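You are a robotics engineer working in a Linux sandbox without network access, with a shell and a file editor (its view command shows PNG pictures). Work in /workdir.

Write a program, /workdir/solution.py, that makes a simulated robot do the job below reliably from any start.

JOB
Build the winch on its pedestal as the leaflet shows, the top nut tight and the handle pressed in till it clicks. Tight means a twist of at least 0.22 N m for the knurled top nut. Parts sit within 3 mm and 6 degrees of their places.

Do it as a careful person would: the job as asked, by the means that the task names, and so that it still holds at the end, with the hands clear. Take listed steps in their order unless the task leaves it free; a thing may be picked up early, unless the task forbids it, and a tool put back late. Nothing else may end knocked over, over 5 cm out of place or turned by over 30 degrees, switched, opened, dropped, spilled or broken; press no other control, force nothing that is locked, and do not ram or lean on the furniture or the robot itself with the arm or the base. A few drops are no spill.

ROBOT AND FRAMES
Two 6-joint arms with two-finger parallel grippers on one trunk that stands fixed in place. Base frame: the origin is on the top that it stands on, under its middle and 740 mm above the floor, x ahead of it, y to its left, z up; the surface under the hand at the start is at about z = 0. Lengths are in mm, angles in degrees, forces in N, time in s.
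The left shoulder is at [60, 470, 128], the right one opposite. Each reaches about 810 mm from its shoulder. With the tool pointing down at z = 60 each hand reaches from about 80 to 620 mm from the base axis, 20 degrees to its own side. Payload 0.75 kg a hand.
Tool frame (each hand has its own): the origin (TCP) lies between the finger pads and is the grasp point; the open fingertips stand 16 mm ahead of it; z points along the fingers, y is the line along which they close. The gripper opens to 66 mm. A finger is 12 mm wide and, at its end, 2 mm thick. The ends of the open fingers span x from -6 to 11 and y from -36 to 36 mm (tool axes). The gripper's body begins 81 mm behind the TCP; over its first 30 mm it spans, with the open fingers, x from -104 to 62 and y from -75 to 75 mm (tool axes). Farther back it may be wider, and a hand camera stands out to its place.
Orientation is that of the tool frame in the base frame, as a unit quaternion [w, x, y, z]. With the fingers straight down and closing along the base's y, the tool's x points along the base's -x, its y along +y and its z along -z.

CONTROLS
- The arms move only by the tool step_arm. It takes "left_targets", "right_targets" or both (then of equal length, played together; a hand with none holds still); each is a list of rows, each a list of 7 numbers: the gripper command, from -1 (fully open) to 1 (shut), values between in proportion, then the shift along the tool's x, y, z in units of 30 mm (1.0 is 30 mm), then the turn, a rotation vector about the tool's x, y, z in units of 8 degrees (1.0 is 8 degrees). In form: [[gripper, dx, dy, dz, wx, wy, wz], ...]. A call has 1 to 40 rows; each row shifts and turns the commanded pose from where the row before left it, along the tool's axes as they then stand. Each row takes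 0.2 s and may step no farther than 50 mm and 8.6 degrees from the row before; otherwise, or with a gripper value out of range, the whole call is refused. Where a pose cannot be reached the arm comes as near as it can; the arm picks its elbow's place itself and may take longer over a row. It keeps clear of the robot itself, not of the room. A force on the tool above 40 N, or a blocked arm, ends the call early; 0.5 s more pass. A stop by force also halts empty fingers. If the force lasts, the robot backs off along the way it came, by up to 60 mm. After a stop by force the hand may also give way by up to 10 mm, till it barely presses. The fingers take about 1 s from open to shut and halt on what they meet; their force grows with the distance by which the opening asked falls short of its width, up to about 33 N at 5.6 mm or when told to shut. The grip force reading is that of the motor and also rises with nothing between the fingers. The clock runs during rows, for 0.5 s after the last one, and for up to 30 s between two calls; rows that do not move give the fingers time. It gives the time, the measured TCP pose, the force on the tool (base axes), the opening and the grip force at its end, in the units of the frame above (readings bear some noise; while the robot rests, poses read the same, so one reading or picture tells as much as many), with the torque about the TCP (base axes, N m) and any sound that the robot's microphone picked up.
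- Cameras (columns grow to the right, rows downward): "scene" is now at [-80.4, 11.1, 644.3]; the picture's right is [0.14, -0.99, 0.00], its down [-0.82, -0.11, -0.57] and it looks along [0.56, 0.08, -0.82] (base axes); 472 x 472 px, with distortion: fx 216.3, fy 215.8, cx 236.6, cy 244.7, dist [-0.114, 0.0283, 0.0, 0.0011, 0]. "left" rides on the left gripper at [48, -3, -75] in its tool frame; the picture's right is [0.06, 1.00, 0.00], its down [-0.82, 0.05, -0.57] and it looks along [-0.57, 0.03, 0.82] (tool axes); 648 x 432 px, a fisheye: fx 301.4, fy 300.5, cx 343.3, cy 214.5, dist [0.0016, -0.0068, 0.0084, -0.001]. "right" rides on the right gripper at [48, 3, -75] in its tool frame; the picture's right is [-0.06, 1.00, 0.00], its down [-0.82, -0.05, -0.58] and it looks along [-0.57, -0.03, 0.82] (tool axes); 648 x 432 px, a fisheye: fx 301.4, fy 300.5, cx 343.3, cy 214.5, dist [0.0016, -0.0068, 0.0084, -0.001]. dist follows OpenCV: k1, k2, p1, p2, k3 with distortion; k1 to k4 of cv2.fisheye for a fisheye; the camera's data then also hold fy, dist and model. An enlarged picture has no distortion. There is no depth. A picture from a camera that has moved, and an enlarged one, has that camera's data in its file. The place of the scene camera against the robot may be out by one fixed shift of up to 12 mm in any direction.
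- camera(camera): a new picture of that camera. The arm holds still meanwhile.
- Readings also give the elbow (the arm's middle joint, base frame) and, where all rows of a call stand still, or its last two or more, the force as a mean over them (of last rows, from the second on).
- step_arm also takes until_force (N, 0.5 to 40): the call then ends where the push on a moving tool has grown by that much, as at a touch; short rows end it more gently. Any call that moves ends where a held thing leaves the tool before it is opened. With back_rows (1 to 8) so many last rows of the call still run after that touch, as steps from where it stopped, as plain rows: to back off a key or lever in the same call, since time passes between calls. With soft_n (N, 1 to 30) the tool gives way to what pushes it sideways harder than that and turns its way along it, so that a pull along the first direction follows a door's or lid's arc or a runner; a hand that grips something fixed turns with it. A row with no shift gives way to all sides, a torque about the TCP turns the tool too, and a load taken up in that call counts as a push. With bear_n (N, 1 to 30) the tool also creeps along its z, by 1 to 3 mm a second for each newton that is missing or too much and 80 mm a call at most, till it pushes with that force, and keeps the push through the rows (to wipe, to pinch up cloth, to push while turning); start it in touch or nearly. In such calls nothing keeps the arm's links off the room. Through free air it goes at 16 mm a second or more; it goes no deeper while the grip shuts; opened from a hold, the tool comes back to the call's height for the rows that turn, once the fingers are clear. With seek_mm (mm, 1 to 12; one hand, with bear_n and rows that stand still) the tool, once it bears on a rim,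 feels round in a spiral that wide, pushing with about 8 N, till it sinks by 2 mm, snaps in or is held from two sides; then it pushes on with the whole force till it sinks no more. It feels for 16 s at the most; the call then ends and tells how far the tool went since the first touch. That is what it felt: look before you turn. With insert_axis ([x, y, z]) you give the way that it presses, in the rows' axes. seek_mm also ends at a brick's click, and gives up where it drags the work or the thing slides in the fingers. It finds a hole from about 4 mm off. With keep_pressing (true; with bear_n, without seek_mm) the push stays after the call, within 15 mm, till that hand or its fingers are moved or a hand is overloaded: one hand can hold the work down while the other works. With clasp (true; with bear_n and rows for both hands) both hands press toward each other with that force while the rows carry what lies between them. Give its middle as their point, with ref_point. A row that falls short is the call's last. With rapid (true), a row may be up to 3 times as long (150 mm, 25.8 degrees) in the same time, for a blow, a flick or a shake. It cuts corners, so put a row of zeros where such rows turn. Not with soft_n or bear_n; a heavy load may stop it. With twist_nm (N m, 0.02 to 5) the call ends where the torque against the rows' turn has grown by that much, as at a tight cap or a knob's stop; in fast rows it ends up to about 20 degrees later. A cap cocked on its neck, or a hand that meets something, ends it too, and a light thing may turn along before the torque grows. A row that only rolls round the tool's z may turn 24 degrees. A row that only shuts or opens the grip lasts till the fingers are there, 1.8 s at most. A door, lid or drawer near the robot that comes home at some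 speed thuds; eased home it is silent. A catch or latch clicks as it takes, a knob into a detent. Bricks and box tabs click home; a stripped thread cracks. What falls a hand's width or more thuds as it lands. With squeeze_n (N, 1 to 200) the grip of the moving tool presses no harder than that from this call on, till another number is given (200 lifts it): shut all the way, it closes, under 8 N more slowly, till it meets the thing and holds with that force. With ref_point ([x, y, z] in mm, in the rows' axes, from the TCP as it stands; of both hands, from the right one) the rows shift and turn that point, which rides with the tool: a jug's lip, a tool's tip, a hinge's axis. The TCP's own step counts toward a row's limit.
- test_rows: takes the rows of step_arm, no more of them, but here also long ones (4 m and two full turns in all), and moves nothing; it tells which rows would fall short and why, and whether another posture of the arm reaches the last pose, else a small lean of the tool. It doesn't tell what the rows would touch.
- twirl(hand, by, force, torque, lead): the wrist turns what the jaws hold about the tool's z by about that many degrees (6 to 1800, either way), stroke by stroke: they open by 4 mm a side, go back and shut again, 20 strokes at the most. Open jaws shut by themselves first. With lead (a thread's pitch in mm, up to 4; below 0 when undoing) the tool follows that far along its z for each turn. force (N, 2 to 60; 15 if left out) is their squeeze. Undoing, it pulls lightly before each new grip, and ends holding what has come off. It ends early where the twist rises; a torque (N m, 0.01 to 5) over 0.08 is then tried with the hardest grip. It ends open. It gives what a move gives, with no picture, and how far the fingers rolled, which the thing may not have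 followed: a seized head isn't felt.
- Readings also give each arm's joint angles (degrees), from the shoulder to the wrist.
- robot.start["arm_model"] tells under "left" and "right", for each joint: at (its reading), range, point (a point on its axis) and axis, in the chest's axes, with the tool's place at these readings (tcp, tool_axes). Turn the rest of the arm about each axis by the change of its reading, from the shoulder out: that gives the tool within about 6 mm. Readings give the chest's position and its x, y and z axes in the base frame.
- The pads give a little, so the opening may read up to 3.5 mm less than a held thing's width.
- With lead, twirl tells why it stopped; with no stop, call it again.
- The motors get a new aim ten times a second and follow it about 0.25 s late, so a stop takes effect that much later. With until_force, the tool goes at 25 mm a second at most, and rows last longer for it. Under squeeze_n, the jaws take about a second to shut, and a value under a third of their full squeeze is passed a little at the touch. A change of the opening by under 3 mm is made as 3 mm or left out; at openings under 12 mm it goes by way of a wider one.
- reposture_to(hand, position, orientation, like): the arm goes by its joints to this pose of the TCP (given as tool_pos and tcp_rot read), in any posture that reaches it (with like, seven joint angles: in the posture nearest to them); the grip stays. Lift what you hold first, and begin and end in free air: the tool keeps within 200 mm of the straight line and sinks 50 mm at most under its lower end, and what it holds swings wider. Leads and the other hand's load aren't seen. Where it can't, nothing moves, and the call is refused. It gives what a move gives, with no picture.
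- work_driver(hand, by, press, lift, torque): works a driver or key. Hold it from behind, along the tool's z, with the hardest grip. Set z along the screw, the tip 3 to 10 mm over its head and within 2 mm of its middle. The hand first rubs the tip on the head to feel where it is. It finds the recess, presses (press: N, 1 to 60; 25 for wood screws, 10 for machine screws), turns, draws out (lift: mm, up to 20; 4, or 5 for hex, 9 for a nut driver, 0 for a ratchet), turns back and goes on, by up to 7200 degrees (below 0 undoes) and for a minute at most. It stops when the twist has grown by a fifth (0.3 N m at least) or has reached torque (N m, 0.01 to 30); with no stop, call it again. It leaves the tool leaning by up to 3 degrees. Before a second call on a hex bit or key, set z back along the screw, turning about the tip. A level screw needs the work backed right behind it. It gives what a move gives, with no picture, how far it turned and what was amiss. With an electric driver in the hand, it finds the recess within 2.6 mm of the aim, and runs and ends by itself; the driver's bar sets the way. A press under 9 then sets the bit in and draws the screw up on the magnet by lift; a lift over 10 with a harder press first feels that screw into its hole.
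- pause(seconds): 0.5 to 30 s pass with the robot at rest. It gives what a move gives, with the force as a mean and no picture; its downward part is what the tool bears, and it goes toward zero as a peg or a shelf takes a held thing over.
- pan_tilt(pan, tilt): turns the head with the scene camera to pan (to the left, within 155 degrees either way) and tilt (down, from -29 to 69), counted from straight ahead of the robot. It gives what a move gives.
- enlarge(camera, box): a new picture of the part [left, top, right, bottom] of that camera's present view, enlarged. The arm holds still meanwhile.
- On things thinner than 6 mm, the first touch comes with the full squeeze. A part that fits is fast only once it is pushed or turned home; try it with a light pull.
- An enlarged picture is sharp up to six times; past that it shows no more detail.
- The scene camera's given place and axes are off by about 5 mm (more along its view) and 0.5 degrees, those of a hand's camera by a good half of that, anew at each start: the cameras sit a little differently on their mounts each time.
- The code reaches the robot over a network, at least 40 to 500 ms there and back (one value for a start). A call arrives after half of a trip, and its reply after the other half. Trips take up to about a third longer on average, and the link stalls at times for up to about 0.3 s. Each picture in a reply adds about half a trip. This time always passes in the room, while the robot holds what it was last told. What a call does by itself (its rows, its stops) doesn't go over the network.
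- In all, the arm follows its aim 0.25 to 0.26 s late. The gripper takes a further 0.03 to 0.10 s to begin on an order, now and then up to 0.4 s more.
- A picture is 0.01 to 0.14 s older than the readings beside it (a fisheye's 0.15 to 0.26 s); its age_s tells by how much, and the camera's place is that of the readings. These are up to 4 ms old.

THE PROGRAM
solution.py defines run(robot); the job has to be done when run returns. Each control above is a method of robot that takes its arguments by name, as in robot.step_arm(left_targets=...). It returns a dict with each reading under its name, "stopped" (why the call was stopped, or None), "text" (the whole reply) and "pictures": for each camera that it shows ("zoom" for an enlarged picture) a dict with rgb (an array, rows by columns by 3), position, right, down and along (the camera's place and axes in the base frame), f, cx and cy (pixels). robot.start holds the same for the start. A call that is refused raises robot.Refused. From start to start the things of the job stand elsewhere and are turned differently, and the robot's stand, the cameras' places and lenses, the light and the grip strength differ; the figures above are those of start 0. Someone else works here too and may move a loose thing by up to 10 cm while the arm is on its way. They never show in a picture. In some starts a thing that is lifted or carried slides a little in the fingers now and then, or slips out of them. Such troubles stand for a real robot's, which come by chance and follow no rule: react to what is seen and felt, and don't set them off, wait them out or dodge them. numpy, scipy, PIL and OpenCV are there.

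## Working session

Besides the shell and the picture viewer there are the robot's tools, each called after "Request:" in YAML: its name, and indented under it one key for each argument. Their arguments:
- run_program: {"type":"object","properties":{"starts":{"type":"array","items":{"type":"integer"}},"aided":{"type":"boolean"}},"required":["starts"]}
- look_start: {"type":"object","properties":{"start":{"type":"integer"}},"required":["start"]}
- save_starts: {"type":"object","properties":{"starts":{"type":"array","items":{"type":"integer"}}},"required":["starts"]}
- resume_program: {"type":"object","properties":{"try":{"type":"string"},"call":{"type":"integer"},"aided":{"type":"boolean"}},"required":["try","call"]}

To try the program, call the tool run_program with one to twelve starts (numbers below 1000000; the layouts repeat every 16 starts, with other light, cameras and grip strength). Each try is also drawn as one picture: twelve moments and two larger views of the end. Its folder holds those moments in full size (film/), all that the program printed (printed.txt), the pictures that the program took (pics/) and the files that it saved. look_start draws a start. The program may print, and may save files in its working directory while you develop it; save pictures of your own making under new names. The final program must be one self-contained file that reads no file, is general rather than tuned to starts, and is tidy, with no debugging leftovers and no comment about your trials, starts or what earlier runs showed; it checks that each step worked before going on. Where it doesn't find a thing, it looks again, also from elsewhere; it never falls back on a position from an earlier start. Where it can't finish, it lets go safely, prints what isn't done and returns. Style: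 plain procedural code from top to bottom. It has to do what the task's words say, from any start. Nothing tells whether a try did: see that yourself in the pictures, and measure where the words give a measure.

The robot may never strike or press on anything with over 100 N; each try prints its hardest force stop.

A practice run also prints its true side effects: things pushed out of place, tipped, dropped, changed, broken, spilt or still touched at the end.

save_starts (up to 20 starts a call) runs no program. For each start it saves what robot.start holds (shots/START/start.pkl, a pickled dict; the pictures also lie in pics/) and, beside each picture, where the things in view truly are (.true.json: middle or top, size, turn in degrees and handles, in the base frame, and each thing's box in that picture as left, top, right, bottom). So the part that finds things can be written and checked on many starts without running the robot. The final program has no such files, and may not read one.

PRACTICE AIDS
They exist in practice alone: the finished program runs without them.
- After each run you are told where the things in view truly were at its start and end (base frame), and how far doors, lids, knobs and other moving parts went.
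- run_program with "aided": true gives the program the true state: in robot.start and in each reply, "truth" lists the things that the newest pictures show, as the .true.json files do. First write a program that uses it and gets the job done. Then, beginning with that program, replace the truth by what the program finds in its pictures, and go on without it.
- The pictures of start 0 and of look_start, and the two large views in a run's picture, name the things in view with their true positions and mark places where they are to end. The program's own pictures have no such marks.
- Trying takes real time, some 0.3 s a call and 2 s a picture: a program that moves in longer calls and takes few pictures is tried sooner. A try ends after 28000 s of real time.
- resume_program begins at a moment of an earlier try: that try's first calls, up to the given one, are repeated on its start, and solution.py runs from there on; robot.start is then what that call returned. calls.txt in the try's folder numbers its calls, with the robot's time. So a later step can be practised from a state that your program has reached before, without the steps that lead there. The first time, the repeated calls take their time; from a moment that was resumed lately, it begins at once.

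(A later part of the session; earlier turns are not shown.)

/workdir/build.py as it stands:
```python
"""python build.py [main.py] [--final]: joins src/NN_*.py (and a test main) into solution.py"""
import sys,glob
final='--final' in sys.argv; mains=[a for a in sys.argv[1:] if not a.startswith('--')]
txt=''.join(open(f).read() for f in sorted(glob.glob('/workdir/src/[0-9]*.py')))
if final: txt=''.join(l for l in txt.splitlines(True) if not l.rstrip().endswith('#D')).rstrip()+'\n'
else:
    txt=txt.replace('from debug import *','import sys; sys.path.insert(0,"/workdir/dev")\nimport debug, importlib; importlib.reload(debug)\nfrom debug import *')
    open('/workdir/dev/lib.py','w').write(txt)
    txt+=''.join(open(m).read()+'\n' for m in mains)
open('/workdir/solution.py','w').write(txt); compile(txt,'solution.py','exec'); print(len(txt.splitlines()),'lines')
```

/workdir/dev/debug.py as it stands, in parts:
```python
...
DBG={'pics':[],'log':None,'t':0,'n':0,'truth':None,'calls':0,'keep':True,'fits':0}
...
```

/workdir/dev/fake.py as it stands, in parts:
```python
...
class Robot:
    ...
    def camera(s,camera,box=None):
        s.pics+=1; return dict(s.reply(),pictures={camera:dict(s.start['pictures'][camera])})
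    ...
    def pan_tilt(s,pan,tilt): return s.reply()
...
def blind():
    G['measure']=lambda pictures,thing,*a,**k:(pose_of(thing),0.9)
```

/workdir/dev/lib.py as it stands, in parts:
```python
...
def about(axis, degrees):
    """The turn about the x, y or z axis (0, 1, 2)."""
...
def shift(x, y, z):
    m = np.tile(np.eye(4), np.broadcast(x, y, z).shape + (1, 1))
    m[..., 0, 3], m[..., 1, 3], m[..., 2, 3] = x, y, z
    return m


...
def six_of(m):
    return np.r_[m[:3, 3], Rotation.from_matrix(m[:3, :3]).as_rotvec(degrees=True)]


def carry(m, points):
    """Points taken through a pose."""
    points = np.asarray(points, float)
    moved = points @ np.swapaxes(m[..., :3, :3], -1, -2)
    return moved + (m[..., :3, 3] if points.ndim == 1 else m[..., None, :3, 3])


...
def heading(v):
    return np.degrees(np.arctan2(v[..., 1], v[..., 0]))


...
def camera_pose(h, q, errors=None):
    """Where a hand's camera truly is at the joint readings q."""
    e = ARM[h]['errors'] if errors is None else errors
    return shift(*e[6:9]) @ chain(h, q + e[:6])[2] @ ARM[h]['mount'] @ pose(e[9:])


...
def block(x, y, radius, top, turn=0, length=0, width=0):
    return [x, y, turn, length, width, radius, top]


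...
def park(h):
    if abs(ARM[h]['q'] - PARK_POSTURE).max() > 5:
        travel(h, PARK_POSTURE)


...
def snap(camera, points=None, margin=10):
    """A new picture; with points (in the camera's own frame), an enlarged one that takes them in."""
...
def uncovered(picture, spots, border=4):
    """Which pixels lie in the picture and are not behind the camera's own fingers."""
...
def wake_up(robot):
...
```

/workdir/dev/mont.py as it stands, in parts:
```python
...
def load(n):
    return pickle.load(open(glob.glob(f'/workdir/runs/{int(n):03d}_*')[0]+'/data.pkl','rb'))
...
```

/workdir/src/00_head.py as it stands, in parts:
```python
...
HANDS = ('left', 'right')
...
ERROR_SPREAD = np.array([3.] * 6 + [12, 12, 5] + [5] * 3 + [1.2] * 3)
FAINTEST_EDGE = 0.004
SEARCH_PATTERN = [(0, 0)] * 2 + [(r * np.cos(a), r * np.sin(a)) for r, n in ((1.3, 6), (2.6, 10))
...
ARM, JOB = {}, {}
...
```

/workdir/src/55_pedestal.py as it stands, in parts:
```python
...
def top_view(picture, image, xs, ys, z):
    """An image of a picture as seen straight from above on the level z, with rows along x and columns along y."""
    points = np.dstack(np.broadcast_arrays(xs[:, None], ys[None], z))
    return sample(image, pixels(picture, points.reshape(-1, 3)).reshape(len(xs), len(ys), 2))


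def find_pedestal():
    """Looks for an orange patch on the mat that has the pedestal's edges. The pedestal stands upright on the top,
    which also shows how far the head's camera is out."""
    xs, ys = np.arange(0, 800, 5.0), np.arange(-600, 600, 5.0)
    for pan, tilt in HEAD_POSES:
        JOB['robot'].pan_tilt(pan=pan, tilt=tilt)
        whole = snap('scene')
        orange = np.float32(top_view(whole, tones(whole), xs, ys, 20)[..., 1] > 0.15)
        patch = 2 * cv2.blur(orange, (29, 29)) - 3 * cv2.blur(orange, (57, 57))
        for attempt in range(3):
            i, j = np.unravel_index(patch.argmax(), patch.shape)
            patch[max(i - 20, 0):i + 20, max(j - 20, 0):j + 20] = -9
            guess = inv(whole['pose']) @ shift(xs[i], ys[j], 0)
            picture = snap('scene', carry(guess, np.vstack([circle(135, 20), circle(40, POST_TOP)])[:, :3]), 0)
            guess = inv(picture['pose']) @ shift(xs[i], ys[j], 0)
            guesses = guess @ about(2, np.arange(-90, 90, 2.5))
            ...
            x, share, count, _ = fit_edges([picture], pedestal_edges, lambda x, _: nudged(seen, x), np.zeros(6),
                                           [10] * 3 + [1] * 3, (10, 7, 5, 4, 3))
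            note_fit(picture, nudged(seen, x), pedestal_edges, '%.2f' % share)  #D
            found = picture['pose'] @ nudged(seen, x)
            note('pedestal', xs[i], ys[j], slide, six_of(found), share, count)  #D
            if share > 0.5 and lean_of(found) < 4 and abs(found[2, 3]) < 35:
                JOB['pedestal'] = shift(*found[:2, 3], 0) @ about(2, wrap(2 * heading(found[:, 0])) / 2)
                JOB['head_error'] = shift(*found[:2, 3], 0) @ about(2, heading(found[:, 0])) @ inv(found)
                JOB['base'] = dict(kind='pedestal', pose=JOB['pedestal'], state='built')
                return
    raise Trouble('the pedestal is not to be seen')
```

```bash
cd /workdir; cat > src/65_survey.py <<'E'
# ---------------------------------------------------------------- surveying the top

def overview(camera, x_range, y_range, tile):
    """A picture of a stretch of the top as if the camera looked straight down, put together from enlarged ones."""
    at = camera_pose(camera, ARM[camera]['q']) if camera in ARM else JOB['head_pose']
    xs, ys = (np.arange(high, low, -1 / MAP_SCALE) for low, high in (x_range, y_range))
    total, weights = np.zeros((len(xs), len(ys), 3), np.float32), np.zeros((len(xs), len(ys)), np.float32)
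    cuts = [np.linspace(0, len(v) - 1, 2 + int(np.ptp(v) / tile)).astype(int) for v in (xs, ys)]
    for (top, bottom), (left, right) in itertools.product(*[zip(cut, cut[1:]) for cut in cuts]):
        corners = [(xs[i], ys[j], 0) for i in (top, bottom) for j in (left, right)]
        picture = snap(camera, carry(inv(at), corners), 3)
        rows, columns = slice(max(top - 30, 0), bottom + 30), slice(max(left - 30, 0), right + 30)
        free = np.uint8(uncovered(picture, np.dstack(np.meshgrid(*map(np.arange, picture['rgb'].shape[1::-1]))), 1))
        layers = np.dstack([picture['rgb'], np.minimum(cv2.distanceTransform(free, cv2.DIST_L1, 3), 30)]).astype(np.float32)
        layers = top_view(picture, layers, xs[rows], ys[columns], 0)
        fade = [np.minimum(np.minimum(np.arange(n), np.arange(n)[::-1]) + 1, 40) for n in layers.shape[:2]]
        weight = layers[..., 3] * np.outer(*fade)
        total[rows, columns] += layers[..., :3] * weight[..., None]
        weights[rows, columns] += weight
    x, y, z = at[:3, 3]
    return dict(rgb=total / np.maximum(weights, 1e-6)[..., None], fingers=np.uint8(weights < 1e-3), camera=camera,
                pose=shift(x, y, z) @ about(2, -90) @ about(0, 180), f=z * MAP_SCALE,
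                cx=(ys[0] - y) * MAP_SCALE, cy=(xs[0] - x) * MAP_SCALE)


E
python - <<'E'
p='/workdir/src/00_head.py'; s=open(p).read()
s=s.replace("FAINTEST_EDGE =","MAP_SCALE = 1.5\nFAINTEST_EDGE =")
open(p,'w').write(s)
p='/workdir/src/55_pedestal.py'; s=open(p).read()
s=s.replace("""                JOB['base'] =""","""                JOB['head_pose'] = JOB['head_error'] @ whole['pose']
                JOB['base'] =""")
s=s.replace("        whole = snap('scene')\n","        whole = JOB['lens']['scene'] = snap('scene')\n")
open(p,'w').write(s)
E
cat > t/m7.py <<'E'
def gather(T,truth):
    for t in truth or []: T[(t['name'],tuple(t['centre']))]=t
def run(robot):
    wake_up(robot); T={}
    robot_blocks=[block(-40,0,60,700),block(60,470,90,170),block(60,-470,90,170)]
    JOB['fixtures']=robot_blocks+[block(300,0,5,190,0,600,800),block(750,0,5,280,0,250,800)]
    for h in HANDS: park(h)
    find_pedestal()
    n0=DBG['n']; view=overview('scene',(-90,760),(-660,700),290); view['rgb']=view['rgb'].round().astype(np.uint8)
    pickle.dump(view,open('view.pkl','wb')); cv2.imwrite('view.jpg',view['rgb'][:,:,::-1])
    for n in range(n0,DBG['n']): gather(T,pickle.load(open('pk/%03d.pkl'%n,'rb')).get('truth'))
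    for pan,tilt in ((60,55),(90,60),(45,30),(-60,55),(130,69),(-120,69)):
        robot.pan_tilt(pan=pan,tilt=tilt); gather(T,robot.camera(camera='scene')['truth'])
    robot.pan_tilt(pan=0,tilt=58)
    pickle.dump((list(T.values()),JOB['pedestal'],JOB['head_error']),open('truth.pkl','wb'))
    print(len(T),JOB['pedestal'][:2,3],heading(JOB['pedestal'][:,0]),six_of(JOB['head_error']))
E
python build.py t/aid.py t/m7.py; cat > /tmp/r.py <<'E'
exec(open('/workdir/dev/fake.py').read()); blind()
r=Robot(2)
try: run(r)
finally: print(r.calls,r.pics,r.rows); os.system('tail -5 log.txt')
E
python /tmp/r.py
```

```text
1517 lines
[   4    0 p2] pedestal 315.0 -30.0 [ 3. -4.] [321.99 -38.96   8.34  -0.65   1.12  -2.87] 0.62 346
4 17 15Traceback (most recent call last):
  File "/tmp/r.py", line 3, in <module>
    try: run(r)
         ~~~^^^
  File "solution.py", line 1511, in run
    for n in range(n0,DBG['n']): gather(T,pickle.load(open('pk/%03d.pkl'%n,'rb')).get('truth'))
                                                      ~~~~^^^^^^^^^^^^^^^^^^^^^^
FileNotFoundError: [Errno 2] No such file or directory: 'pk/002.pkl'
```

Request:
run_program:
  starts: [9,12]
  aided: true

```text
start 9: the program ran to its end; ended at 32 s after 35 calls; force stops 0; side effects: none; picture: runs/025_start9/film.png
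truly, at the start (base frame, mm): gear pin middle [149.0, -329.0, 15.0], turned 145.0 degrees; gear middle [293.0, -71.0, 6.0], turned -67.0 degrees; gear pin middle [236.0, -2.0, 15.0], turned -79.0 degrees; gear middle [88.0, 50.0, 6.0], turned 179.0 degrees; pawl middle [144.0, 47.0, 7.0], turned -3.0 degrees; pawl middle [389.0, 99.0, 7.0], turned -1.0 degrees; pawl middle [174.0, -183.0, 7.0], turned 47.0 degrees; pawl middle [94.0, -111.0, 7.0], turned -178.0 degrees; drum washer middle [395.0, -204.0, 15.0], turned -90.0 degrees; roller cage middle [-2.0, 175.0, 12.0], turned 152.0 degrees; roller cage middle [141.0, 205.0, 12.0], turned -90.0 degrees; spacer middle [202.0, -241.0, 5.0], turned -47.0 degrees; drum middle [299.0, 341.0, 50.0], turned 116.0 degrees; deep jaw middle [377.0, 564.0, 17.0], turned -50.0 degrees; stripper ring middle [147.0, 283.0, 5.0], turned -96.0 degrees; flat jaw middle [18.0, 276.0, 8.0], turned -14.0 degrees
truly, at the end (base frame, mm): gear pin middle [149.0, -329.0, 15.0], turned 145.0 degrees; gear middle [293.0, -71.0, 6.0], turned -67.0 degrees; gear pin middle [236.0, -2.0, 15.0], turned -79.0 degrees; gear middle [88.0, 50.0, 6.0], turned 179.0 degrees; pawl middle [144.0, 47.0, 7.0], turned -3.0 degrees; pawl middle [389.0, 99.0, 7.0], turned -1.0 degrees; pawl middle [174.0, -183.0, 7.0], turned 47.0 degrees; pawl middle [94.0, -111.0, 7.0], turned -178.0 degrees; drum washer middle [395.0, -204.0, 15.0], turned -90.0 degrees; roller cage middle [-2.0, 175.0, 12.0], turned 152.0 degrees; roller cage middle [141.0, 205.0, 12.0], turned -90.0 degrees; spacer middle [202.0, -241.0, 5.0], turned -47.0 degrees; drum middle [299.0, 341.0, 50.0], turned 116.0 degrees; deep jaw middle [377.0, 564.0, 17.0], turned -50.0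 degrees; stripper ring middle [147.0, 283.0, 5.0], turned -96.0 degrees; flat jaw middle [18.0, 276.0, 8.0], turned -14.0 degrees
16 [286.71  93.39] 0.1451724607209428 [  0.01   0.02 -11.86   0.1   -0.03  -0.  ]

start 12: the program ran to its end; ended at 41 s after 35 calls; force stops 0; side effects: none; picture: runs/025_start12/film.png
truly, at the start (base frame, mm): gear pin middle [212.0, -218.0, 15.0], turned 6.0 degrees; gear middle [205.0, -91.0, 6.0], turned -28.0 degrees; gear pin middle [506.0, 216.0, 15.0], turned 131.0 degrees; gear middle [148.0, -322.0, 6.0], turned 105.0 degrees; pawl middle [478.0, 124.0, 7.0], turned 125.0 degrees; pawl middle [386.0, -66.0, 7.0], turned 148.0 degrees; pawl middle [373.0, -150.0, 7.0], turned 149.0 degrees; pawl middle [527.0, -184.0, 7.0], turned -75.0 degrees; drum washer middle [445.0, -204.0, 15.0], turned -90.0 degrees; roller cage middle [273.0, -52.0, 12.0], turned 149.0 degrees; roller cage middle [192.0, 9.0, 12.0], turned -82.0 degrees; spacer middle [333.0, -226.0, 5.0], turned -80.0 degrees; drum middle [350.0, 246.0, 50.0], turned 125.0 degrees; deep jaw middle [258.0, 430.0, 17.0], turned -91.0 degrees; stripper ring middle [145.0, 157.0, 5.0], turned 158.0 degrees; flat jaw middle [189.0, 582.0, 8.0], turned -49.0 degrees
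truly, at the end (base frame, mm): gear pin middle [212.0, -218.0, 15.0], turned 6.0 degrees; gear middle [205.0, -91.0, 6.0], turned -28.0 degrees; gear pin middle [506.0, 216.0, 15.0], turned 131.0 degrees; gear middle [148.0, -322.0, 6.0], turned 105.0 degrees; pawl middle [478.0, 124.0, 7.0], turned 125.0 degrees; pawl middle [386.0, -66.0, 7.0], turned 148.0 degrees; pawl middle [373.0, -150.0, 7.0], turned 149.0 degrees; pawl middle [527.0, -184.0, 7.0], turned -75.0 degrees; drum washer middle [445.0, -204.0, 15.0], turned -90.0 degrees; roller cage middle [273.0, -52.0, 12.0], turned 149.0 degrees; roller cage middle [192.0, 9.0, 12.0], turned -82.0 degrees; spacer middle [333.0, -226.0, 5.0], turned -80.0 degrees; drum middle [350.0, 246.0, 50.0], turned 125.0 degrees; deep jaw middle [258.0, 430.0, 17.0], turned -91.0 degrees; stripper ring middle [145.0, 157.0, 5.0], turned 158.0 degrees; flat jaw middle [189.0, 582.0, 8.0], turned -49.0 degrees
16 [317.42  96.09] 0.14553020559318952 [  0.1    0.02 -12.64   0.08  -0.52  -0.  ]
```

View /workdir/runs/025_start12/view.jpg

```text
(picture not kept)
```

```bash
cd /workdir; cat runs/025_start*/log.txt; python - <<'E'
import pickle,glob,json
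for n in (9,12):
    T=pickle.load(open(f'/workdir/runs/025_start{n}/truth.pkl','rb'))[0]
    print([t['name'] for t in T])
    for f in sorted(glob.glob(f'/workdir/shots/{n}/pics/*.true.json')):
        print(f,[t['name'] for t in json.load(open(f))['things']][-6:])
E
```

```text
[   8    0 p2] pedestal 310.0 110.0 [ 24. -20.] [317.42  96.09   9.63  -0.08   0.52   0.15] 0.85 326
[   8    0 p2] pedestal 280.0 105.0 [ 20. -20.] [286.71  93.39  11.55  -0.1    0.03   0.15] 0.92 325
['gear pin', 'gear', 'gear pin', 'gear', 'pawl', 'pawl', 'pawl', 'pawl', 'drum washer', 'roller cage', 'roller cage', 'spacer', 'drum', 'deep jaw', 'stripper ring', 'flat jaw']
/workdir/shots/9/pics/000_left.true.json ['roller cage', 'spacer', 'drum', 'deep jaw', 'stripper ring', 'flat jaw']
/workdir/shots/9/pics/000_right.true.json ['roller cage', 'spacer', 'drum', 'deep jaw', 'stripper ring', 'flat jaw']
/workdir/shots/9/pics/000_scene.true.json ['roller cage', 'spacer', 'drum', 'deep jaw', 'stripper ring', 'flat jaw']
['gear pin', 'gear', 'gear pin', 'gear', 'pawl', 'pawl', 'pawl', 'pawl', 'drum washer', 'roller cage', 'roller cage', 'spacer', 'drum', 'deep jaw', 'stripper ring', 'flat jaw']
/workdir/shots/12/pics/000_left.true.json ['roller cage', 'spacer', 'drum', 'deep jaw', 'stripper ring', 'flat jaw']
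/workdir/shots/12/pics/000_right.true.json ['roller cage', 'spacer', 'drum', 'deep jaw', 'stripper ring', 'flat jaw']
/workdir/shots/12/pics/000_scene.true.json ['roller cage', 'spacer', 'drum', 'deep jaw', 'stripper ring', 'flat jaw']
```

```bash
cd /workdir; cat > t/m7.py <<'E'
def run(robot):
    wake_up(robot); DBG['keep']=False
    robot_blocks=[block(-40,0,60,700),block(60,470,90,170),block(60,-470,90,170)]
    JOB['fixtures']=robot_blocks+[block(300,0,5,190,0,600,800),block(750,0,5,280,0,250,800)]
    for h in HANDS: park(h)
    find_pedestal()
    view=overview('scene',(-90,760),(-660,700),290); view['rgb']=view['rgb'].round().astype(np.uint8)
    pickle.dump(view,open('view.pkl','wb')); cv2.imwrite('view.jpg',view['rgb'][:,:,::-1])
    pickle.dump((robot.start['truth'],JOB['pedestal'],JOB['head_error']),open('truth.pkl','wb'))
E
python build.py t/aid.py t/m7.py
```

```text
1510 lines
```

Request:
run_program:
  starts: [0,1,2,3,4,5,6]
  aided: true

```text
start 0: the program ran to its end; ended at 15 s after 22 calls; force stops 0; side effects: none; picture: runs/026_start0/film.png
truly, at the start (base frame, mm): gear pin middle [648.0, -153.0, 15.0], turned 21.0 degrees; gear middle [524.0, 147.0, 6.0], turned 44.0 degrees; gear pin middle [369.0, -113.0, 15.0], turned 104.0 degrees; gear middle [314.0, -210.0, 6.0], turned 86.0 degrees; pawl middle [565.0, -144.0, 7.0], turned -152.0 degrees; pawl middle [433.0, -264.0, 7.0], turned 112.0 degrees; pawl middle [327.0, -155.0, 7.0], turned 128.0 degrees; pawl middle [283.0, -126.0, 7.0], turned -9.0 degrees; drum washer middle [495.0, -204.0, 15.0], turned -90.0 degrees; roller cage middle [386.0, -222.0, 12.0], turned -104.0 degrees; roller cage middle [632.0, -267.0, 12.0], turned -73.0 degrees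; spacer middle [305.0, -289.0, 5.0], turned -46.0 degrees; drum middle [402.0, 284.0, 50.0], turned -89.0 degrees; deep jaw middle [340.0, 459.0, 17.0], turned 14.0 degrees; stripper ring middle [502.0, 48.0, 5.0], turned -38.0 degrees; flat jaw middle [272.0, 290.0, 8.0], turned 169.0 degrees
truly, at the end (base frame, mm): gear middle [524.0, 147.0, 6.0], turned 44.0 degrees; gear pin middle [369.0, -113.0, 15.0], turned 104.0 degrees; gear middle [314.0, -210.0, 6.0], turned 86.0 degrees; pawl middle [327.0, -155.0, 7.0], turned 128.0 degrees; pawl middle [283.0, -126.0, 7.0], turned -9.0 degrees; drum washer middle [495.0, -204.0, 15.0], turned -90.0 degrees; roller cage middle [386.0, -222.0, 12.0], turned -104.0 degrees; roller cage middle [632.0, -267.0, 12.0], turned -73.0 degrees; spacer middle [305.0, -289.0, 5.0], turned -46.0 degrees; drum middle [402.0, 284.0, 50.0], turned -89.0 degrees; deep jaw middle [340.0, 459.0, 17.0], turned 14.0 degrees; stripper ring middle [502.0, 48.0, 5.0], turned -38.0 degrees; flat jaw middle [272.0, 290.0, 8.0], turned 169.0 degrees; feeder arm middle [294.0, -26.0, 5.0], turned 92.0 degrees; spindle middle [495.0, -45.0, 65.0], turned -90.0 degrees; knurled top nut middle [217.0, 397.0, 6.0], turned -96.0 degrees

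start 1: the program ran to its end; ended at 22 s after 22 calls; force stops 0; side effects: none; picture: runs/026_start1/film.png
truly, at the start (base frame, mm): gear pin middle [287.0, -99.0, 15.0], turned -4.0 degrees; gear middle [435.0, -32.0, 6.0], turned -163.0 degrees; gear pin middle [470.0, 75.0, 15.0], turned 6.0 degrees; gear middle [123.0, -144.0, 6.0], turned -110.0 degrees; pawl middle [481.0, 21.0, 7.0], turned -35.0 degrees; pawl middle [314.0, 170.0, 7.0], turned -18.0 degrees; pawl middle [362.0, -252.0, 7.0], turned 115.0 degrees; pawl middle [507.0, -26.0, 7.0], turned 158.0 degrees; drum washer middle [445.0, -254.0, 15.0], turned -90.0 degrees; roller cage middle [216.0, -61.0, 12.0], turned -11.0 degrees; roller cage middle [542.0, -284.0, 12.0], turned 161.0 degrees; spacer middle [357.0, -87.0, 5.0], turned 86.0 degrees; drum middle [350.0, 270.0, 50.0], turned -14.0 degrees; deep jaw middle [378.0, 467.0, 17.0], turned -54.0 degrees; stripper ring middle [130.0, 343.0, 5.0], turned 147.0 degrees; flat jaw middle [164.0, 25.0, 8.0], turned 94.0 degrees
truly, at the end (base frame, mm): gear pin middle [287.0, -99.0, 15.0], turned -4.0 degrees; gear middle [435.0, -32.0, 6.0], turned -163.0 degrees; gear pin middle [470.0, 75.0, 15.0], turned 6.0 degrees; gear middle [123.0, -144.0, 6.0], turned -110.0 degrees; pawl middle [481.0, 21.0, 7.0], turned -35.0 degrees; pawl middle [314.0, 170.0, 7.0], turned -18.0 degrees; pawl middle [362.0, -252.0, 7.0], turned 115.0 degrees; pawl middle [507.0, -26.0, 7.0], turned 158.0 degrees; drum washer middle [445.0, -254.0, 15.0], turned -90.0 degrees; roller cage middle [216.0, -61.0, 12.0], turned -11.0 degrees; roller cage middle [542.0, -284.0, 12.0], turned 161.0 degrees; spacer middle [357.0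, -87.0, 5.0], turned 86.0 degrees; drum middle [350.0, 270.0, 50.0], turned -14.0 degrees; deep jaw middle [378.0, 467.0, 17.0], turned -54.0 degrees; stripper ring middle [130.0, 343.0, 5.0], turned 147.0 degrees; flat jaw middle [164.0, 25.0, 8.0], turned 94.0 degrees

start 2: the program ran to its end; ended at 16 s after 22 calls; force stops 0; side effects: none; picture: runs/026_start2/film.png
truly, at the start (base frame, mm): gear pin middle [319.0, -367.0, 15.0], turned 167.0 degrees; gear middle [540.0, -288.0, 6.0], turned -173.0 degrees; gear pin middle [545.0, 47.0, 15.0], turned -89.0 degrees; gear middle [507.0, -121.0, 6.0], turned -17.0 degrees; pawl middle [272.0, -248.0, 7.0], turned 91.0 degrees; pawl middle [344.0, -246.0, 7.0], turned 6.0 degrees; pawl middle [334.0, -152.0, 7.0], turned -161.0 degrees; pawl middle [250.0, -204.0, 7.0], turned -159.0 degrees; drum washer middle [445.0, -354.0, 15.0], turned -90.0 degrees; roller cage middle [441.0, 31.0, 12.0], turned -104.0 degrees; roller cage middle [139.0, -280.0, 12.0], turned -128.0 degrees; spacer middle [267.0, -442.0, 5.0], turned -159.0 degrees; drum middle [299.0, 147.0, 50.0], turned 152.0 degrees; deep jaw middle [610.0, 273.0, 17.0], turned 4.0 degrees; stripper ring middle [88.0, 103.0, 5.0], turned 174.0 degrees; flat jaw middle [146.0, 311.0, 8.0], turned 63.0 degrees
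truly, at the end (base frame, mm): gear pin middle [319.0, -367.0, 15.0], turned 167.0 degrees; gear middle [540.0, -288.0, 6.0], turned -173.0 degrees; gear pin middle [545.0, 47.0, 15.0], turned -89.0 degrees; gear middle [507.0, -121.0, 6.0], turned -17.0 degrees; pawl middle [272.0, -248.0, 7.0], turned 91.0 degrees; pawl middle [344.0, -246.0, 7.0], turned 6.0 degrees; pawl middle [334.0, -152.0, 7.0], turned -161.0 degrees; pawl middle [250.0, -204.0, 7.0], turned -159.0 degrees; drum washer middle [445.0, -354.0, 15.0], turned -90.0 degrees; roller cage middle [441.0, 31.0, 12.0], turned -104.0 degrees; roller cage middle [139.0, -280.0, 12.0], turned -128.0 degrees; spacer middle [267.0, -442.0, 5.0], turned -159.0 degrees; drum middle [299.0, 147.0, 50.0], turned 152.0 degrees; deep jaw middle [610.0, 273.0, 17.0], turned 4.0 degrees; stripper ring middle [88.0, 103.0, 5.0], turned 174.0 degrees; flat jaw middle [146.0, 311.0, 8.0], turned 63.0 degrees

start 3: the program ran to its end; ended at 12 s after 22 calls; force stops 0; side effects: none; picture: runs/026_start3/film.png
truly, at the start (base frame, mm): gear pin middle [280.0, -337.0, 15.0], turned -103.0 degrees; gear middle [194.0, -27.0, 6.0], turned 163.0 degrees; gear pin middle [297.0, -362.0, 15.0], turned 86.0 degrees; gear middle [112.0, -277.0, 6.0], turned -21.0 degrees; pawl middle [313.0, -212.0, 7.0], turned -157.0 degrees; pawl middle [273.0, 43.0, 7.0], turned -75.0 degrees; pawl middle [184.0, -225.0, 7.0], turned 0.0 degrees; drum washer middle [495.0, -304.0, 15.0], turned -90.0 degrees; roller cage middle [505.0, -23.0, 12.0], turned 98.0 degrees; roller cage middle [275.0, -147.0, 12.0], turned 178.0 degrees; spacer middle [541.0, -396.0, 5.0], turned -115.0 degrees; drum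 middle [399.0, 168.0, 50.0], turned -88.0 degrees; deep jaw middle [408.0, 297.0, 17.0], turned -95.0 degrees; stripper ring middle [137.0, 46.0, 5.0], turned 179.0 degrees; flat jaw middle [161.0, 338.0, 8.0], turned -104.0 degrees; feeder arm middle [381.0, -393.0, 5.0], turned -88.0 degrees
truly, at the end (base frame, mm): gear pin middle [280.0, -337.0, 15.0], turned -103.0 degrees; gear middle [194.0, -27.0, 6.0], turned 163.0 degrees; gear pin middle [297.0, -362.0, 15.0], turned 86.0 degrees; gear middle [112.0, -277.0, 6.0], turned -21.0 degrees; pawl middle [434.0, -149.0, 7.0], turned -94.0 degrees; pawl middle [313.0, -212.0, 7.0], turned -157.0 degrees; pawl middle [273.0, 43.0, 7.0], turned -75.0 degrees; pawl middle [184.0, -225.0, 7.0], turned 0.0 degrees; drum washer middle [495.0, -304.0, 15.0], turned -90.0 degrees; roller cage middle [505.0, -23.0, 12.0], turned 98.0 degrees; roller cage middle [275.0, -147.0, 12.0], turned 178.0 degrees; spacer middle [541.0, -396.0, 5.0], turned -115.0 degrees; drum middle [399.0, 168.0, 50.0], turned -88.0 degrees; deep jaw middle [408.0, 297.0, 17.0], turned -95.0 degrees; stripper ring middle [137.0, 46.0, 5.0], turned 179.0 degrees; flat jaw middle [161.0, 338.0, 8.0], turned -104.0 degrees

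start 4: the program ran to its end; ended at 13 s after 22 calls; force stops 0; side effects: none; picture: runs/026_start4/film.png
truly, at the start (base frame, mm): gear pin middle [565.0, 206.0, 15.0], turned -99.0 degrees; gear middle [344.0, -91.0, 6.0], turned 3.0 degrees; gear pin middle [528.0, 10.0, 15.0], turned 95.0 degrees; gear middle [595.0, -87.0, 6.0], turned 132.0 degrees; pawl middle [386.0, -23.0, 7.0], turned -94.0 degrees; pawl middle [415.0, -28.0, 7.0], turned -38.0 degrees; pawl middle [324.0, 60.0, 7.0], turned -25.0 degrees; pawl middle [262.0, 182.0, 7.0], turned -45.0 degrees; drum washer middle [495.0, -104.0, 15.0], turned -90.0 degrees; roller cage middle [224.0, -116.0, 12.0], turned 78.0 degrees; roller cage middle [210.0, 189.0, 12.0], turned -78.0 degrees; spacer middle [512.0, 123.0, 5.0], turned -87.0 degrees; drum middle [405.0, 370.0, 50.0], turned -177.0 degrees; deep jaw middle [408.0, 603.0, 17.0], turned -154.0 degrees; stripper ring middle [497.0, 239.0, 5.0], turned -128.0 degrees; flat jaw middle [208.0, 532.0, 8.0], turned -7.0 degrees
truly, at the end (base frame, mm): gear pin middle [565.0, 206.0, 15.0], turned -99.0 degrees; gear middle [344.0, -91.0, 6.0], turned 3.0 degrees; gear middle [595.0, -87.0, 6.0], turned 132.0 degrees; pawl middle [386.0, -23.0, 7.0], turned -94.0 degrees; pawl middle [415.0, -28.0, 7.0], turned -38.0 degrees; pawl middle [324.0, 60.0, 7.0], turned -25.0 degrees; pawl middle [262.0, 182.0, 7.0], turned -45.0 degrees; drum washer middle [495.0, -104.0, 15.0], turned -90.0 degrees; roller cage middle [224.0, -116.0, 12.0], turned 78.0 degrees; roller cage middle [210.0, 189.0, 12.0], turned -78.0 degrees; spacer middle [512.0, 123.0, 5.0], turned -87.0 degrees; drum middle [405.0, 370.0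, 50.0], turned -177.0 degrees; deep jaw middle [408.0, 603.0, 17.0], turned -154.0 degrees; stripper ring middle [497.0, 239.0, 5.0], turned -128.0 degrees; flat jaw middle [208.0, 532.0, 8.0], turned -7.0 degrees; feeder arm middle [328.0, -170.0, 5.0], turned -34.0 degrees

start 5: the program ran to its end; ended at 14 s after 22 calls; force stops 0; side effects: none; picture: runs/026_start5/film.png
truly, at the start (base frame, mm): gear pin middle [669.0, -297.0, 15.0], turned 116.0 degrees; gear middle [409.0, -248.0, 6.0], turned -153.0 degrees; gear middle [525.0, -53.0, 6.0], turned 93.0 degrees; pawl middle [442.0, -137.0, 7.0], turned -68.0 degrees; pawl middle [479.0, -66.0, 7.0], turned -30.0 degrees; pawl middle [289.0, -141.0, 7.0], turned 142.0 degrees; pawl middle [262.0, -347.0, 7.0], turned -31.0 degrees; drum washer middle [495.0, -304.0, 15.0], turned -90.0 degrees; roller cage middle [154.0, -73.0, 12.0], turned 33.0 degrees; roller cage middle [261.0, -246.0, 12.0], turned -55.0 degrees; spacer middle [574.0, -278.0, 5.0], turned 154.0 degrees; drum middle [363.0, 189.0, 50.0], turned -174.0 degrees; deep jaw middle [129.0, 153.0, 17.0], turned -141.0 degrees; stripper ring middle [332.0, 460.0, 5.0], turned 173.0 degrees; flat jaw middle [182.0, 288.0, 8.0], turned 70.0 degrees; feeder arm middle [387.0, -381.0, 5.0], turned -85.0 degrees
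truly, at the end (base frame, mm): gear pin middle [669.0, -297.0, 15.0], turned 116.0 degrees; gear middle [409.0, -248.0, 6.0], turned -153.0 degrees; gear middle [525.0, -53.0, 6.0], turned 93.0 degrees; pawl middle [442.0, -137.0, 7.0], turned -68.0 degrees; pawl middle [479.0, -66.0, 7.0], turned -30.0 degrees; pawl middle [289.0, -141.0, 7.0], turned 142.0 degrees; pawl middle [262.0, -347.0, 7.0], turned -31.0 degrees; drum washer middle [495.0, -304.0, 15.0], turned -90.0 degrees; roller cage middle [154.0, -73.0, 12.0], turned 33.0 degrees; roller cage middle [261.0, -246.0, 12.0], turned -55.0 degrees; spacer middle [574.0, -278.0, 5.0], turned 154.0 degrees; drum middle [363.0, 189.0, 50.0], turned -174.0 degrees; deep jaw middle [129.0, 153.0, 17.0], turned -141.0 degrees; stripper ring middle [332.0, 460.0, 5.0], turned 173.0 degrees; flat jaw middle [182.0, 288.0, 8.0], turned 70.0 degrees; feeder arm middle [387.0, -381.0, 5.0], turned -85.0 degrees

start 6: the program ran to its end; ended at 17 s after 22 calls; force stops 0; side effects: none; picture: runs/026_start6/film.png
truly, at the start (base frame, mm): gear pin middle [289.0, -93.0, 15.0], turned 40.0 degrees; gear middle [240.0, -108.0, 6.0], turned 94.0 degrees; gear middle [340.0, -94.0, 6.0], turned 117.0 degrees; pawl middle [319.0, -156.0, 7.0], turned 18.0 degrees; pawl middle [282.0, -179.0, 7.0], turned 131.0 degrees; pawl middle [523.0, 15.0, 7.0], turned -71.0 degrees; pawl middle [257.0, -252.0, 7.0], turned 123.0 degrees; drum washer middle [445.0, -254.0, 15.0], turned -90.0 degrees; roller cage middle [406.0, -344.0, 12.0], turned -40.0 degrees; roller cage middle [287.0, -313.0, 12.0], turned 178.0 degrees; spacer middle [538.0, -236.0, 5.0], turned -57.0 degrees; drum middle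 [306.0, 270.0, 50.0], turned -84.0 degrees; deep jaw middle [286.0, 465.0, 17.0], turned 90.0 degrees; stripper ring middle [146.0, 36.0, 5.0], turned 35.0 degrees; flat jaw middle [111.0, 274.0, 8.0], turned 126.0 degrees; feeder arm middle [171.0, -229.0, 5.0], turned 52.0 degrees
truly, at the end (base frame, mm): gear pin middle [289.0, -93.0, 15.0], turned 40.0 degrees; gear middle [240.0, -108.0, 6.0], turned 94.0 degrees; gear middle [340.0, -94.0, 6.0], turned 117.0 degrees; pawl middle [319.0, -156.0, 7.0], turned 18.0 degrees; pawl middle [282.0, -179.0, 7.0], turned 131.0 degrees; pawl middle [523.0, 15.0, 7.0], turned -71.0 degrees; pawl middle [257.0, -252.0, 7.0], turned 123.0 degrees; drum washer middle [445.0, -254.0, 15.0], turned -90.0 degrees; roller cage middle [406.0, -344.0, 12.0], turned -40.0 degrees; roller cage middle [287.0, -313.0, 12.0], turned 178.0 degrees; spacer middle [538.0, -236.0, 5.0], turned -57.0 degrees; drum middle [306.0, 270.0, 50.0], turned -84.0 degrees; deep jaw middle [286.0, 465.0, 17.0], turned 90.0 degrees; stripper ring middle [146.0, 36.0, 5.0], turned 35.0 degrees; flat jaw middle [111.0, 274.0, 8.0], turned 126.0 degrees; feeder arm middle [171.0, -229.0, 5.0], turned 52.0 degrees
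```

Request:
run_program:
  starts: [7,8,10,11,13,14,15]
  aided: true

```text
start 7: the program ran to its end; ended at 14 s after 22 calls; force stops 0; side effects: none; picture: runs/027_start7/film.png
truly, at the start (base frame, mm): gear pin middle [156.0, 159.0, 15.0], turned 41.0 degrees; gear middle [450.0, 99.0, 6.0], turned -2.0 degrees; gear pin middle [610.0, -106.0, 15.0], turned -145.0 degrees; gear middle [226.0, -90.0, 6.0], turned -11.0 degrees; pawl middle [225.0, 34.0, 7.0], turned 1.0 degrees; pawl middle [403.0, -213.0, 7.0], turned -146.0 degrees; pawl middle [267.0, 26.0, 7.0], turned -22.0 degrees; pawl middle [311.0, 26.0, 7.0], turned -92.0 degrees; drum washer middle [442.0, -153.0, 15.0], turned -93.0 degrees; roller cage middle [365.0, 13.0, 12.0], turned 90.0 degrees; roller cage middle [174.0, 8.0, 12.0], turned 77.0 degrees; spacer middle [180.0, -280.0, 5.0], turned 28.0 degrees; drum middle [291.0, 387.0, 50.0], turned -74.0 degrees; deep jaw middle [616.0, 509.0, 17.0], turned -87.0 degrees; stripper ring middle [214.0, 258.0, 5.0], turned -62.0 degrees; flat jaw middle [295.0, 568.0, 8.0], turned 94.0 degrees
truly, at the end (base frame, mm): gear pin middle [156.0, 159.0, 15.0], turned 41.0 degrees; gear middle [450.0, 99.0, 6.0], turned -2.0 degrees; gear pin middle [610.0, -106.0, 15.0], turned -145.0 degrees; gear middle [226.0, -90.0, 6.0], turned -11.0 degrees; pawl middle [225.0, 34.0, 7.0], turned 1.0 degrees; pawl middle [403.0, -213.0, 7.0], turned -146.0 degrees; pawl middle [267.0, 26.0, 7.0], turned -22.0 degrees; pawl middle [311.0, 26.0, 7.0], turned -92.0 degrees; drum washer middle [442.0, -153.0, 15.0], turned -93.0 degrees; roller cage middle [365.0, 13.0, 12.0], turned 90.0 degrees; roller cage middle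 [174.0, 8.0, 12.0], turned 77.0 degrees; spacer middle [180.0, -280.0, 5.0], turned 28.0 degrees; drum middle [291.0, 387.0, 50.0], turned -74.0 degrees; deep jaw middle [616.0, 509.0, 17.0], turned -87.0 degrees; stripper ring middle [214.0, 258.0, 5.0], turned -62.0 degrees; flat jaw middle [295.0, 568.0, 8.0], turned 94.0 degrees

start 8: the program ran to its end; ended at 13 s after 22 calls; force stops 0; side effects: none; picture: runs/027_start8/film.png
truly, at the start (base frame, mm): gear pin middle [434.0, -210.0, 15.0], turned 99.0 degrees; gear middle [335.0, -80.0, 6.0], turned -84.0 degrees; gear pin middle [213.0, -59.0, 15.0], turned -95.0 degrees; gear middle [350.0, -320.0, 6.0], turned 149.0 degrees; pawl middle [314.0, -162.0, 7.0], turned -128.0 degrees; pawl middle [391.0, -234.0, 7.0], turned -167.0 degrees; pawl middle [283.0, 116.0, 7.0], turned -44.0 degrees; pawl middle [450.0, -91.0, 7.0], turned -72.0 degrees; drum washer middle [494.0, -186.0, 14.0], turned -91.0 degrees; roller cage middle [221.0, 97.0, 12.0], turned 148.0 degrees; roller cage middle [245.0, -119.0, 12.0], turned 93.0 degrees; spacer middle [147.0, -178.0, 5.0], turned 114.0 degrees; drum middle [386.0, 292.0, 50.0], turned -98.0 degrees; deep jaw middle [294.0, 514.0, 17.0], turned 79.0 degrees; stripper ring middle [253.0, 195.0, 5.0], turned 82.0 degrees; flat jaw middle [94.0, 272.0, 8.0], turned 87.0 degrees
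truly, at the end (base frame, mm): gear middle [335.0, -80.0, 6.0], turned -84.0 degrees; gear pin middle [213.0, -59.0, 15.0], turned -95.0 degrees; gear middle [350.0, -320.0, 6.0], turned 149.0 degrees; pawl middle [314.0, -162.0, 7.0], turned -128.0 degrees; pawl middle [391.0, -234.0, 7.0], turned -167.0 degrees; pawl middle [283.0, 116.0, 7.0], turned -44.0 degrees; pawl middle [450.0, -91.0, 7.0], turned -72.0 degrees; drum washer middle [494.0, -186.0, 14.0], turned -91.0 degrees; roller cage middle [221.0, 97.0, 12.0], turned 148.0 degrees; roller cage middle [245.0, -119.0, 12.0], turned 93.0 degrees; spacer middle [147.0, -178.0, 5.0], turned 114.0 degrees; drum middle [386.0, 292.0, 50.0], turned -98.0 degrees; deep jaw middle [294.0, 514.0, 17.0], turned 79.0 degrees; stripper ring middle [253.0, 195.0, 5.0], turned 82.0 degrees; flat jaw middle [94.0, 272.0, 8.0], turned 87.0 degrees; feeder arm middle [506.0, 28.0, 5.0], turned -134.0 degrees

start 10: the program ran to its end; ended at 16 s after 22 calls; force stops 0; side effects: none; picture: runs/027_start10/film.png
truly, at the start (base frame, mm): gear pin middle [574.0, 21.0, 15.0], turned 56.0 degrees; gear middle [103.0, -134.0, 6.0], turned -62.0 degrees; gear middle [201.0, -220.0, 6.0], turned -155.0 degrees; pawl middle [173.0, -144.0, 7.0], turned 62.0 degrees; pawl middle [541.0, 12.0, 7.0], turned 121.0 degrees; pawl middle [243.0, -102.0, 7.0], turned -163.0 degrees; pawl middle [267.0, -152.0, 7.0], turned -20.0 degrees; drum washer middle [495.0, -204.0, 15.0], turned -90.0 degrees; roller cage middle [397.0, -34.0, 12.0], turned 75.0 degrees; roller cage middle [286.0, -40.0, 12.0], turned -14.0 degrees; spacer middle [659.0, -141.0, 5.0], turned -147.0 degrees; drum middle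 [373.0, 320.0, 50.0], turned -158.0 degrees; deep jaw middle [383.0, 465.0, 17.0], turned -83.0 degrees; stripper ring middle [137.0, 95.0, 5.0], turned 26.0 degrees; flat jaw middle [183.0, 249.0, 8.0], turned -114.0 degrees; feeder arm middle [523.0, -337.0, 5.0], turned 53.0 degrees
truly, at the end (base frame, mm): gear pin middle [574.0, 21.0, 15.0], turned 56.0 degrees; gear middle [103.0, -134.0, 6.0], turned -62.0 degrees; gear middle [201.0, -220.0, 6.0], turned -155.0 degrees; pawl middle [173.0, -144.0, 7.0], turned 62.0 degrees; pawl middle [541.0, 12.0, 7.0], turned 121.0 degrees; pawl middle [243.0, -102.0, 7.0], turned -163.0 degrees; pawl middle [267.0, -152.0, 7.0], turned -20.0 degrees; drum washer middle [495.0, -204.0, 15.0], turned -90.0 degrees; roller cage middle [397.0, -34.0, 12.0], turned 75.0 degrees; roller cage middle [286.0, -40.0, 12.0], turned -14.0 degrees; spacer middle [659.0, -141.0, 5.0], turned -147.0 degrees; drum middle [373.0, 320.0, 50.0], turned -158.0 degrees; deep jaw middle [383.0, 465.0, 17.0], turned -83.0 degrees; stripper ring middle [137.0, 95.0, 5.0], turned 26.0 degrees; flat jaw middle [183.0, 249.0, 8.0], turned -114.0 degrees; feeder arm middle [523.0, -337.0, 5.0], turned 53.0 degrees

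start 11: the program ran to its end; ended at 14 s after 22 calls; force stops 0; side effects: none; picture: runs/027_start11/film.png
truly, at the start (base frame, mm): gear pin middle [594.0, -118.0, 15.0], turned -150.0 degrees; gear middle [355.0, -220.0, 6.0], turned 137.0 degrees; gear pin middle [406.0, -64.0, 15.0], turned -59.0 degrees; gear middle [263.0, -294.0, 6.0], turned -3.0 degrees; pawl middle [231.0, 80.0, 7.0], turned -32.0 degrees; pawl middle [182.0, 296.0, 7.0], turned 172.0 degrees; pawl middle [520.0, -24.0, 7.0], turned 174.0 degrees; pawl middle [240.0, 1.0, 7.0], turned 150.0 degrees; drum washer middle [445.0, -154.0, 15.0], turned -90.0 degrees; roller cage middle [211.0, -137.0, 12.0], turned 18.0 degrees; roller cage middle [79.0, 94.0, 12.0], turned 74.0 degrees; spacer middle [224.0, -64.0, 5.0], turned 78.0 degrees; drum middle [351.0, 353.0, 50.0], turned -94.0 degrees; deep jaw middle [341.0, 576.0, 17.0], turned -44.0 degrees; stripper ring middle [190.0, 219.0, 5.0], turned 150.0 degrees; flat jaw middle [45.0, 238.0, 8.0], turned 116.0 degrees
truly, at the end (base frame, mm): gear middle [355.0, -220.0, 6.0], turned 137.0 degrees; gear pin middle [406.0, -64.0, 15.0], turned -59.0 degrees; gear middle [263.0, -294.0, 6.0], turned -3.0 degrees; pawl middle [231.0, 80.0, 7.0], turned -32.0 degrees; pawl middle [182.0, 296.0, 7.0], turned 172.0 degrees; pawl middle [240.0, 1.0, 7.0], turned 150.0 degrees; drum washer middle [445.0, -154.0, 15.0], turned -90.0 degrees; roller cage middle [211.0, -137.0, 12.0], turned 18.0 degrees; roller cage middle [79.0, 94.0, 12.0], turned 74.0 degrees; spacer middle [224.0, -64.0, 5.0], turned 78.0 degrees; drum middle [351.0, 353.0, 50.0], turned -94.0 degrees; deep jaw middle [341.0, 576.0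, 17.0], turned -44.0 degrees; stripper ring middle [190.0, 219.0, 5.0], turned 150.0 degrees; flat jaw middle [45.0, 238.0, 8.0], turned 116.0 degrees; feeder arm middle [438.0, -296.0, 5.0], turned -131.0 degrees; spindle middle [445.0, 5.0, 65.0], turned -90.0 degrees

start 13: the program ran to its end; ended at 12 s after 22 calls; force stops 0; side effects: none; picture: runs/027_start13/film.png
truly, at the start (base frame, mm): gear pin middle [508.0, -152.0, 15.0], turned -169.0 degrees; gear middle [317.0, -79.0, 6.0], turned 126.0 degrees; gear pin middle [440.0, -31.0, 15.0], turned 2.0 degrees; gear middle [216.0, -280.0, 6.0], turned -65.0 degrees; pawl middle [224.0, -232.0, 7.0], turned -37.0 degrees; pawl middle [216.0, -4.0, 7.0], turned -52.0 degrees; pawl middle [145.0, -237.0, 7.0], turned -59.0 degrees; pawl middle [170.0, -333.0, 7.0], turned 167.0 degrees; drum washer middle [442.0, -257.0, 15.0], turned -90.0 degrees; roller cage middle [133.0, -8.0, 12.0], turned -158.0 degrees; roller cage middle [360.0, -306.0, 12.0], turned 170.0 degrees; spacer middle [541.0, -321.0, 5.0], turned 173.0 degrees; drum middle [309.0, 367.0, 50.0], turned 7.0 degrees; deep jaw middle [543.0, 384.0, 17.0], turned -179.0 degrees; stripper ring middle [331.0, 238.0, 5.0], turned 159.0 degrees; flat jaw middle [34.0, 268.0, 8.0], turned 54.0 degrees
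truly, at the end (base frame, mm): gear middle [317.0, -79.0, 6.0], turned 126.0 degrees; gear pin middle [440.0, -31.0, 15.0], turned 2.0 degrees; gear middle [216.0, -280.0, 6.0], turned -65.0 degrees; pawl middle [224.0, -232.0, 7.0], turned -37.0 degrees; pawl middle [216.0, -4.0, 7.0], turned -52.0 degrees; pawl middle [145.0, -237.0, 7.0], turned -59.0 degrees; pawl middle [170.0, -333.0, 7.0], turned 167.0 degrees; drum washer middle [442.0, -257.0, 15.0], turned -90.0 degrees; roller cage middle [133.0, -8.0, 12.0], turned -158.0 degrees; roller cage middle [360.0, -306.0, 12.0], turned 170.0 degrees; spacer middle [541.0, -321.0, 5.0], turned 173.0 degrees; drum middle [309.0, 367.0, 50.0], turned 7.0 degrees; deep jaw middle [543.0, 384.0, 17.0], turned -179.0 degrees; stripper ring middle [331.0, 238.0, 5.0], turned 159.0 degrees; flat jaw middle [34.0, 268.0, 8.0], turned 54.0 degrees; feeder arm middle [238.0, -149.0, 5.0], turned -4.0 degrees

start 14: the program ran to its end; ended at 12 s after 22 calls; force stops 0; side effects: none; picture: runs/027_start14/film.png
truly, at the start (base frame, mm): gear pin middle [501.0, 93.0, 4.0], turned 170.0 degrees; gear middle [527.0, -77.0, 6.0], turned -149.0 degrees; gear pin middle [273.0, -8.0, 15.0], turned -23.0 degrees; gear middle [274.0, -267.0, 6.0], turned 58.0 degrees; pawl middle [284.0, -454.0, 7.0], turned 63.0 degrees; pawl middle [346.0, -167.0, 7.0], turned -90.0 degrees; pawl middle [405.0, -245.0, 7.0], turned 23.0 degrees; pawl middle [115.0, -70.0, 7.0], turned -101.0 degrees; drum washer middle [495.0, -304.0, 15.0], turned -90.0 degrees; roller cage middle [218.0, -39.0, 12.0], turned 169.0 degrees; roller cage middle [363.0, -455.0, 12.0], turned -42.0 degrees; spacer middle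 [275.0, -135.0, 5.0], turned 104.0 degrees; drum middle [364.0, 193.0, 50.0], turned -80.0 degrees; deep jaw middle [326.0, 346.0, 17.0], turned -84.0 degrees; stripper ring middle [85.0, 175.0, 5.0], turned 173.0 degrees; flat jaw middle [184.0, 338.0, 8.0], turned -104.0 degrees
truly, at the end (base frame, mm): gear pin middle [501.0, 93.0, 4.0], turned 170.0 degrees; gear middle [527.0, -77.0, 6.0], turned -149.0 degrees; gear pin middle [273.0, -8.0, 15.0], turned -23.0 degrees; gear middle [274.0, -267.0, 6.0], turned 58.0 degrees; pawl middle [284.0, -454.0, 7.0], turned 63.0 degrees; pawl middle [346.0, -167.0, 7.0], turned -90.0 degrees; pawl middle [115.0, -70.0, 7.0], turned -101.0 degrees; drum washer middle [495.0, -304.0, 15.0], turned -90.0 degrees; roller cage middle [218.0, -39.0, 12.0], turned 169.0 degrees; roller cage middle [363.0, -455.0, 12.0], turned -42.0 degrees; spacer middle [275.0, -135.0, 5.0], turned 104.0 degrees; drum middle [364.0, 193.0, 50.0], turned -80.0 degrees; deep jaw middle [326.0, 346.0, 17.0], turned -84.0 degrees; stripper ring middle [85.0, 175.0, 5.0], turned 173.0 degrees; flat jaw middle [184.0, 338.0, 8.0], turned -104.0 degrees; feeder arm middle [171.0, -275.0, 5.0], turned 159.0 degrees

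start 15: the program ran to its end; ended at 22 s after 22 calls; force stops 0; side effects: none; picture: runs/027_start15/film.png
truly, at the start (base frame, mm): gear pin middle [539.0, 72.0, 15.0], turned -13.0 degrees; gear middle [495.0, 12.0, 6.0], turned -112.0 degrees; gear pin middle [552.0, -175.0, 15.0], turned -176.0 degrees; gear middle [262.0, -164.0, 6.0], turned -155.0 degrees; pawl middle [318.0, -145.0, 7.0], turned -52.0 degrees; pawl middle [263.0, 67.0, 7.0], turned -36.0 degrees; pawl middle [169.0, -198.0, 7.0], turned 99.0 degrees; pawl middle [510.0, -56.0, 7.0], turned 167.0 degrees; drum washer middle [495.0, -304.0, 15.0], turned -90.0 degrees; roller cage middle [476.0, -399.0, 12.0], turned -129.0 degrees; roller cage middle [215.0, -423.0, 12.0], turned -155.0 degrees; spacer middle [235.0, -47.0, 5.0], turned 64.0 degrees; drum middle [353.0, 197.0, 50.0], turned -94.0 degrees; deep jaw middle [407.0, 324.0, 17.0], turned -82.0 degrees; stripper ring middle [134.0, 13.0, 5.0], turned 82.0 degrees; flat jaw middle [174.0, 305.0, 8.0], turned -120.0 degrees
truly, at the end (base frame, mm): gear pin middle [539.0, 72.0, 15.0], turned -13.0 degrees; gear middle [495.0, 12.0, 6.0], turned -112.0 degrees; gear middle [262.0, -164.0, 6.0], turned -155.0 degrees; pawl middle [318.0, -145.0, 7.0], turned -52.0 degrees; pawl middle [263.0, 67.0, 7.0], turned -36.0 degrees; pawl middle [169.0, -198.0, 7.0], turned 99.0 degrees; drum washer middle [495.0, -304.0, 15.0], turned -90.0 degrees; roller cage middle [476.0, -399.0, 12.0], turned -129.0 degrees; roller cage middle [215.0, -423.0, 12.0], turned -155.0 degrees; spacer middle [235.0, -47.0, 5.0], turned 64.0 degrees; drum middle [353.0, 197.0, 50.0], turned -94.0 degrees; deep jaw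 middle [407.0, 324.0, 17.0], turned -82.0 degrees; stripper ring middle [134.0, 13.0, 5.0], turned 82.0 degrees; flat jaw middle [174.0, 305.0, 8.0], turned -120.0 degrees; feeder arm middle [111.0, -143.0, 5.0], turned 22.0 degrees; spindle middle [495.0, -145.0, 65.0], turned -90.0 degrees
```

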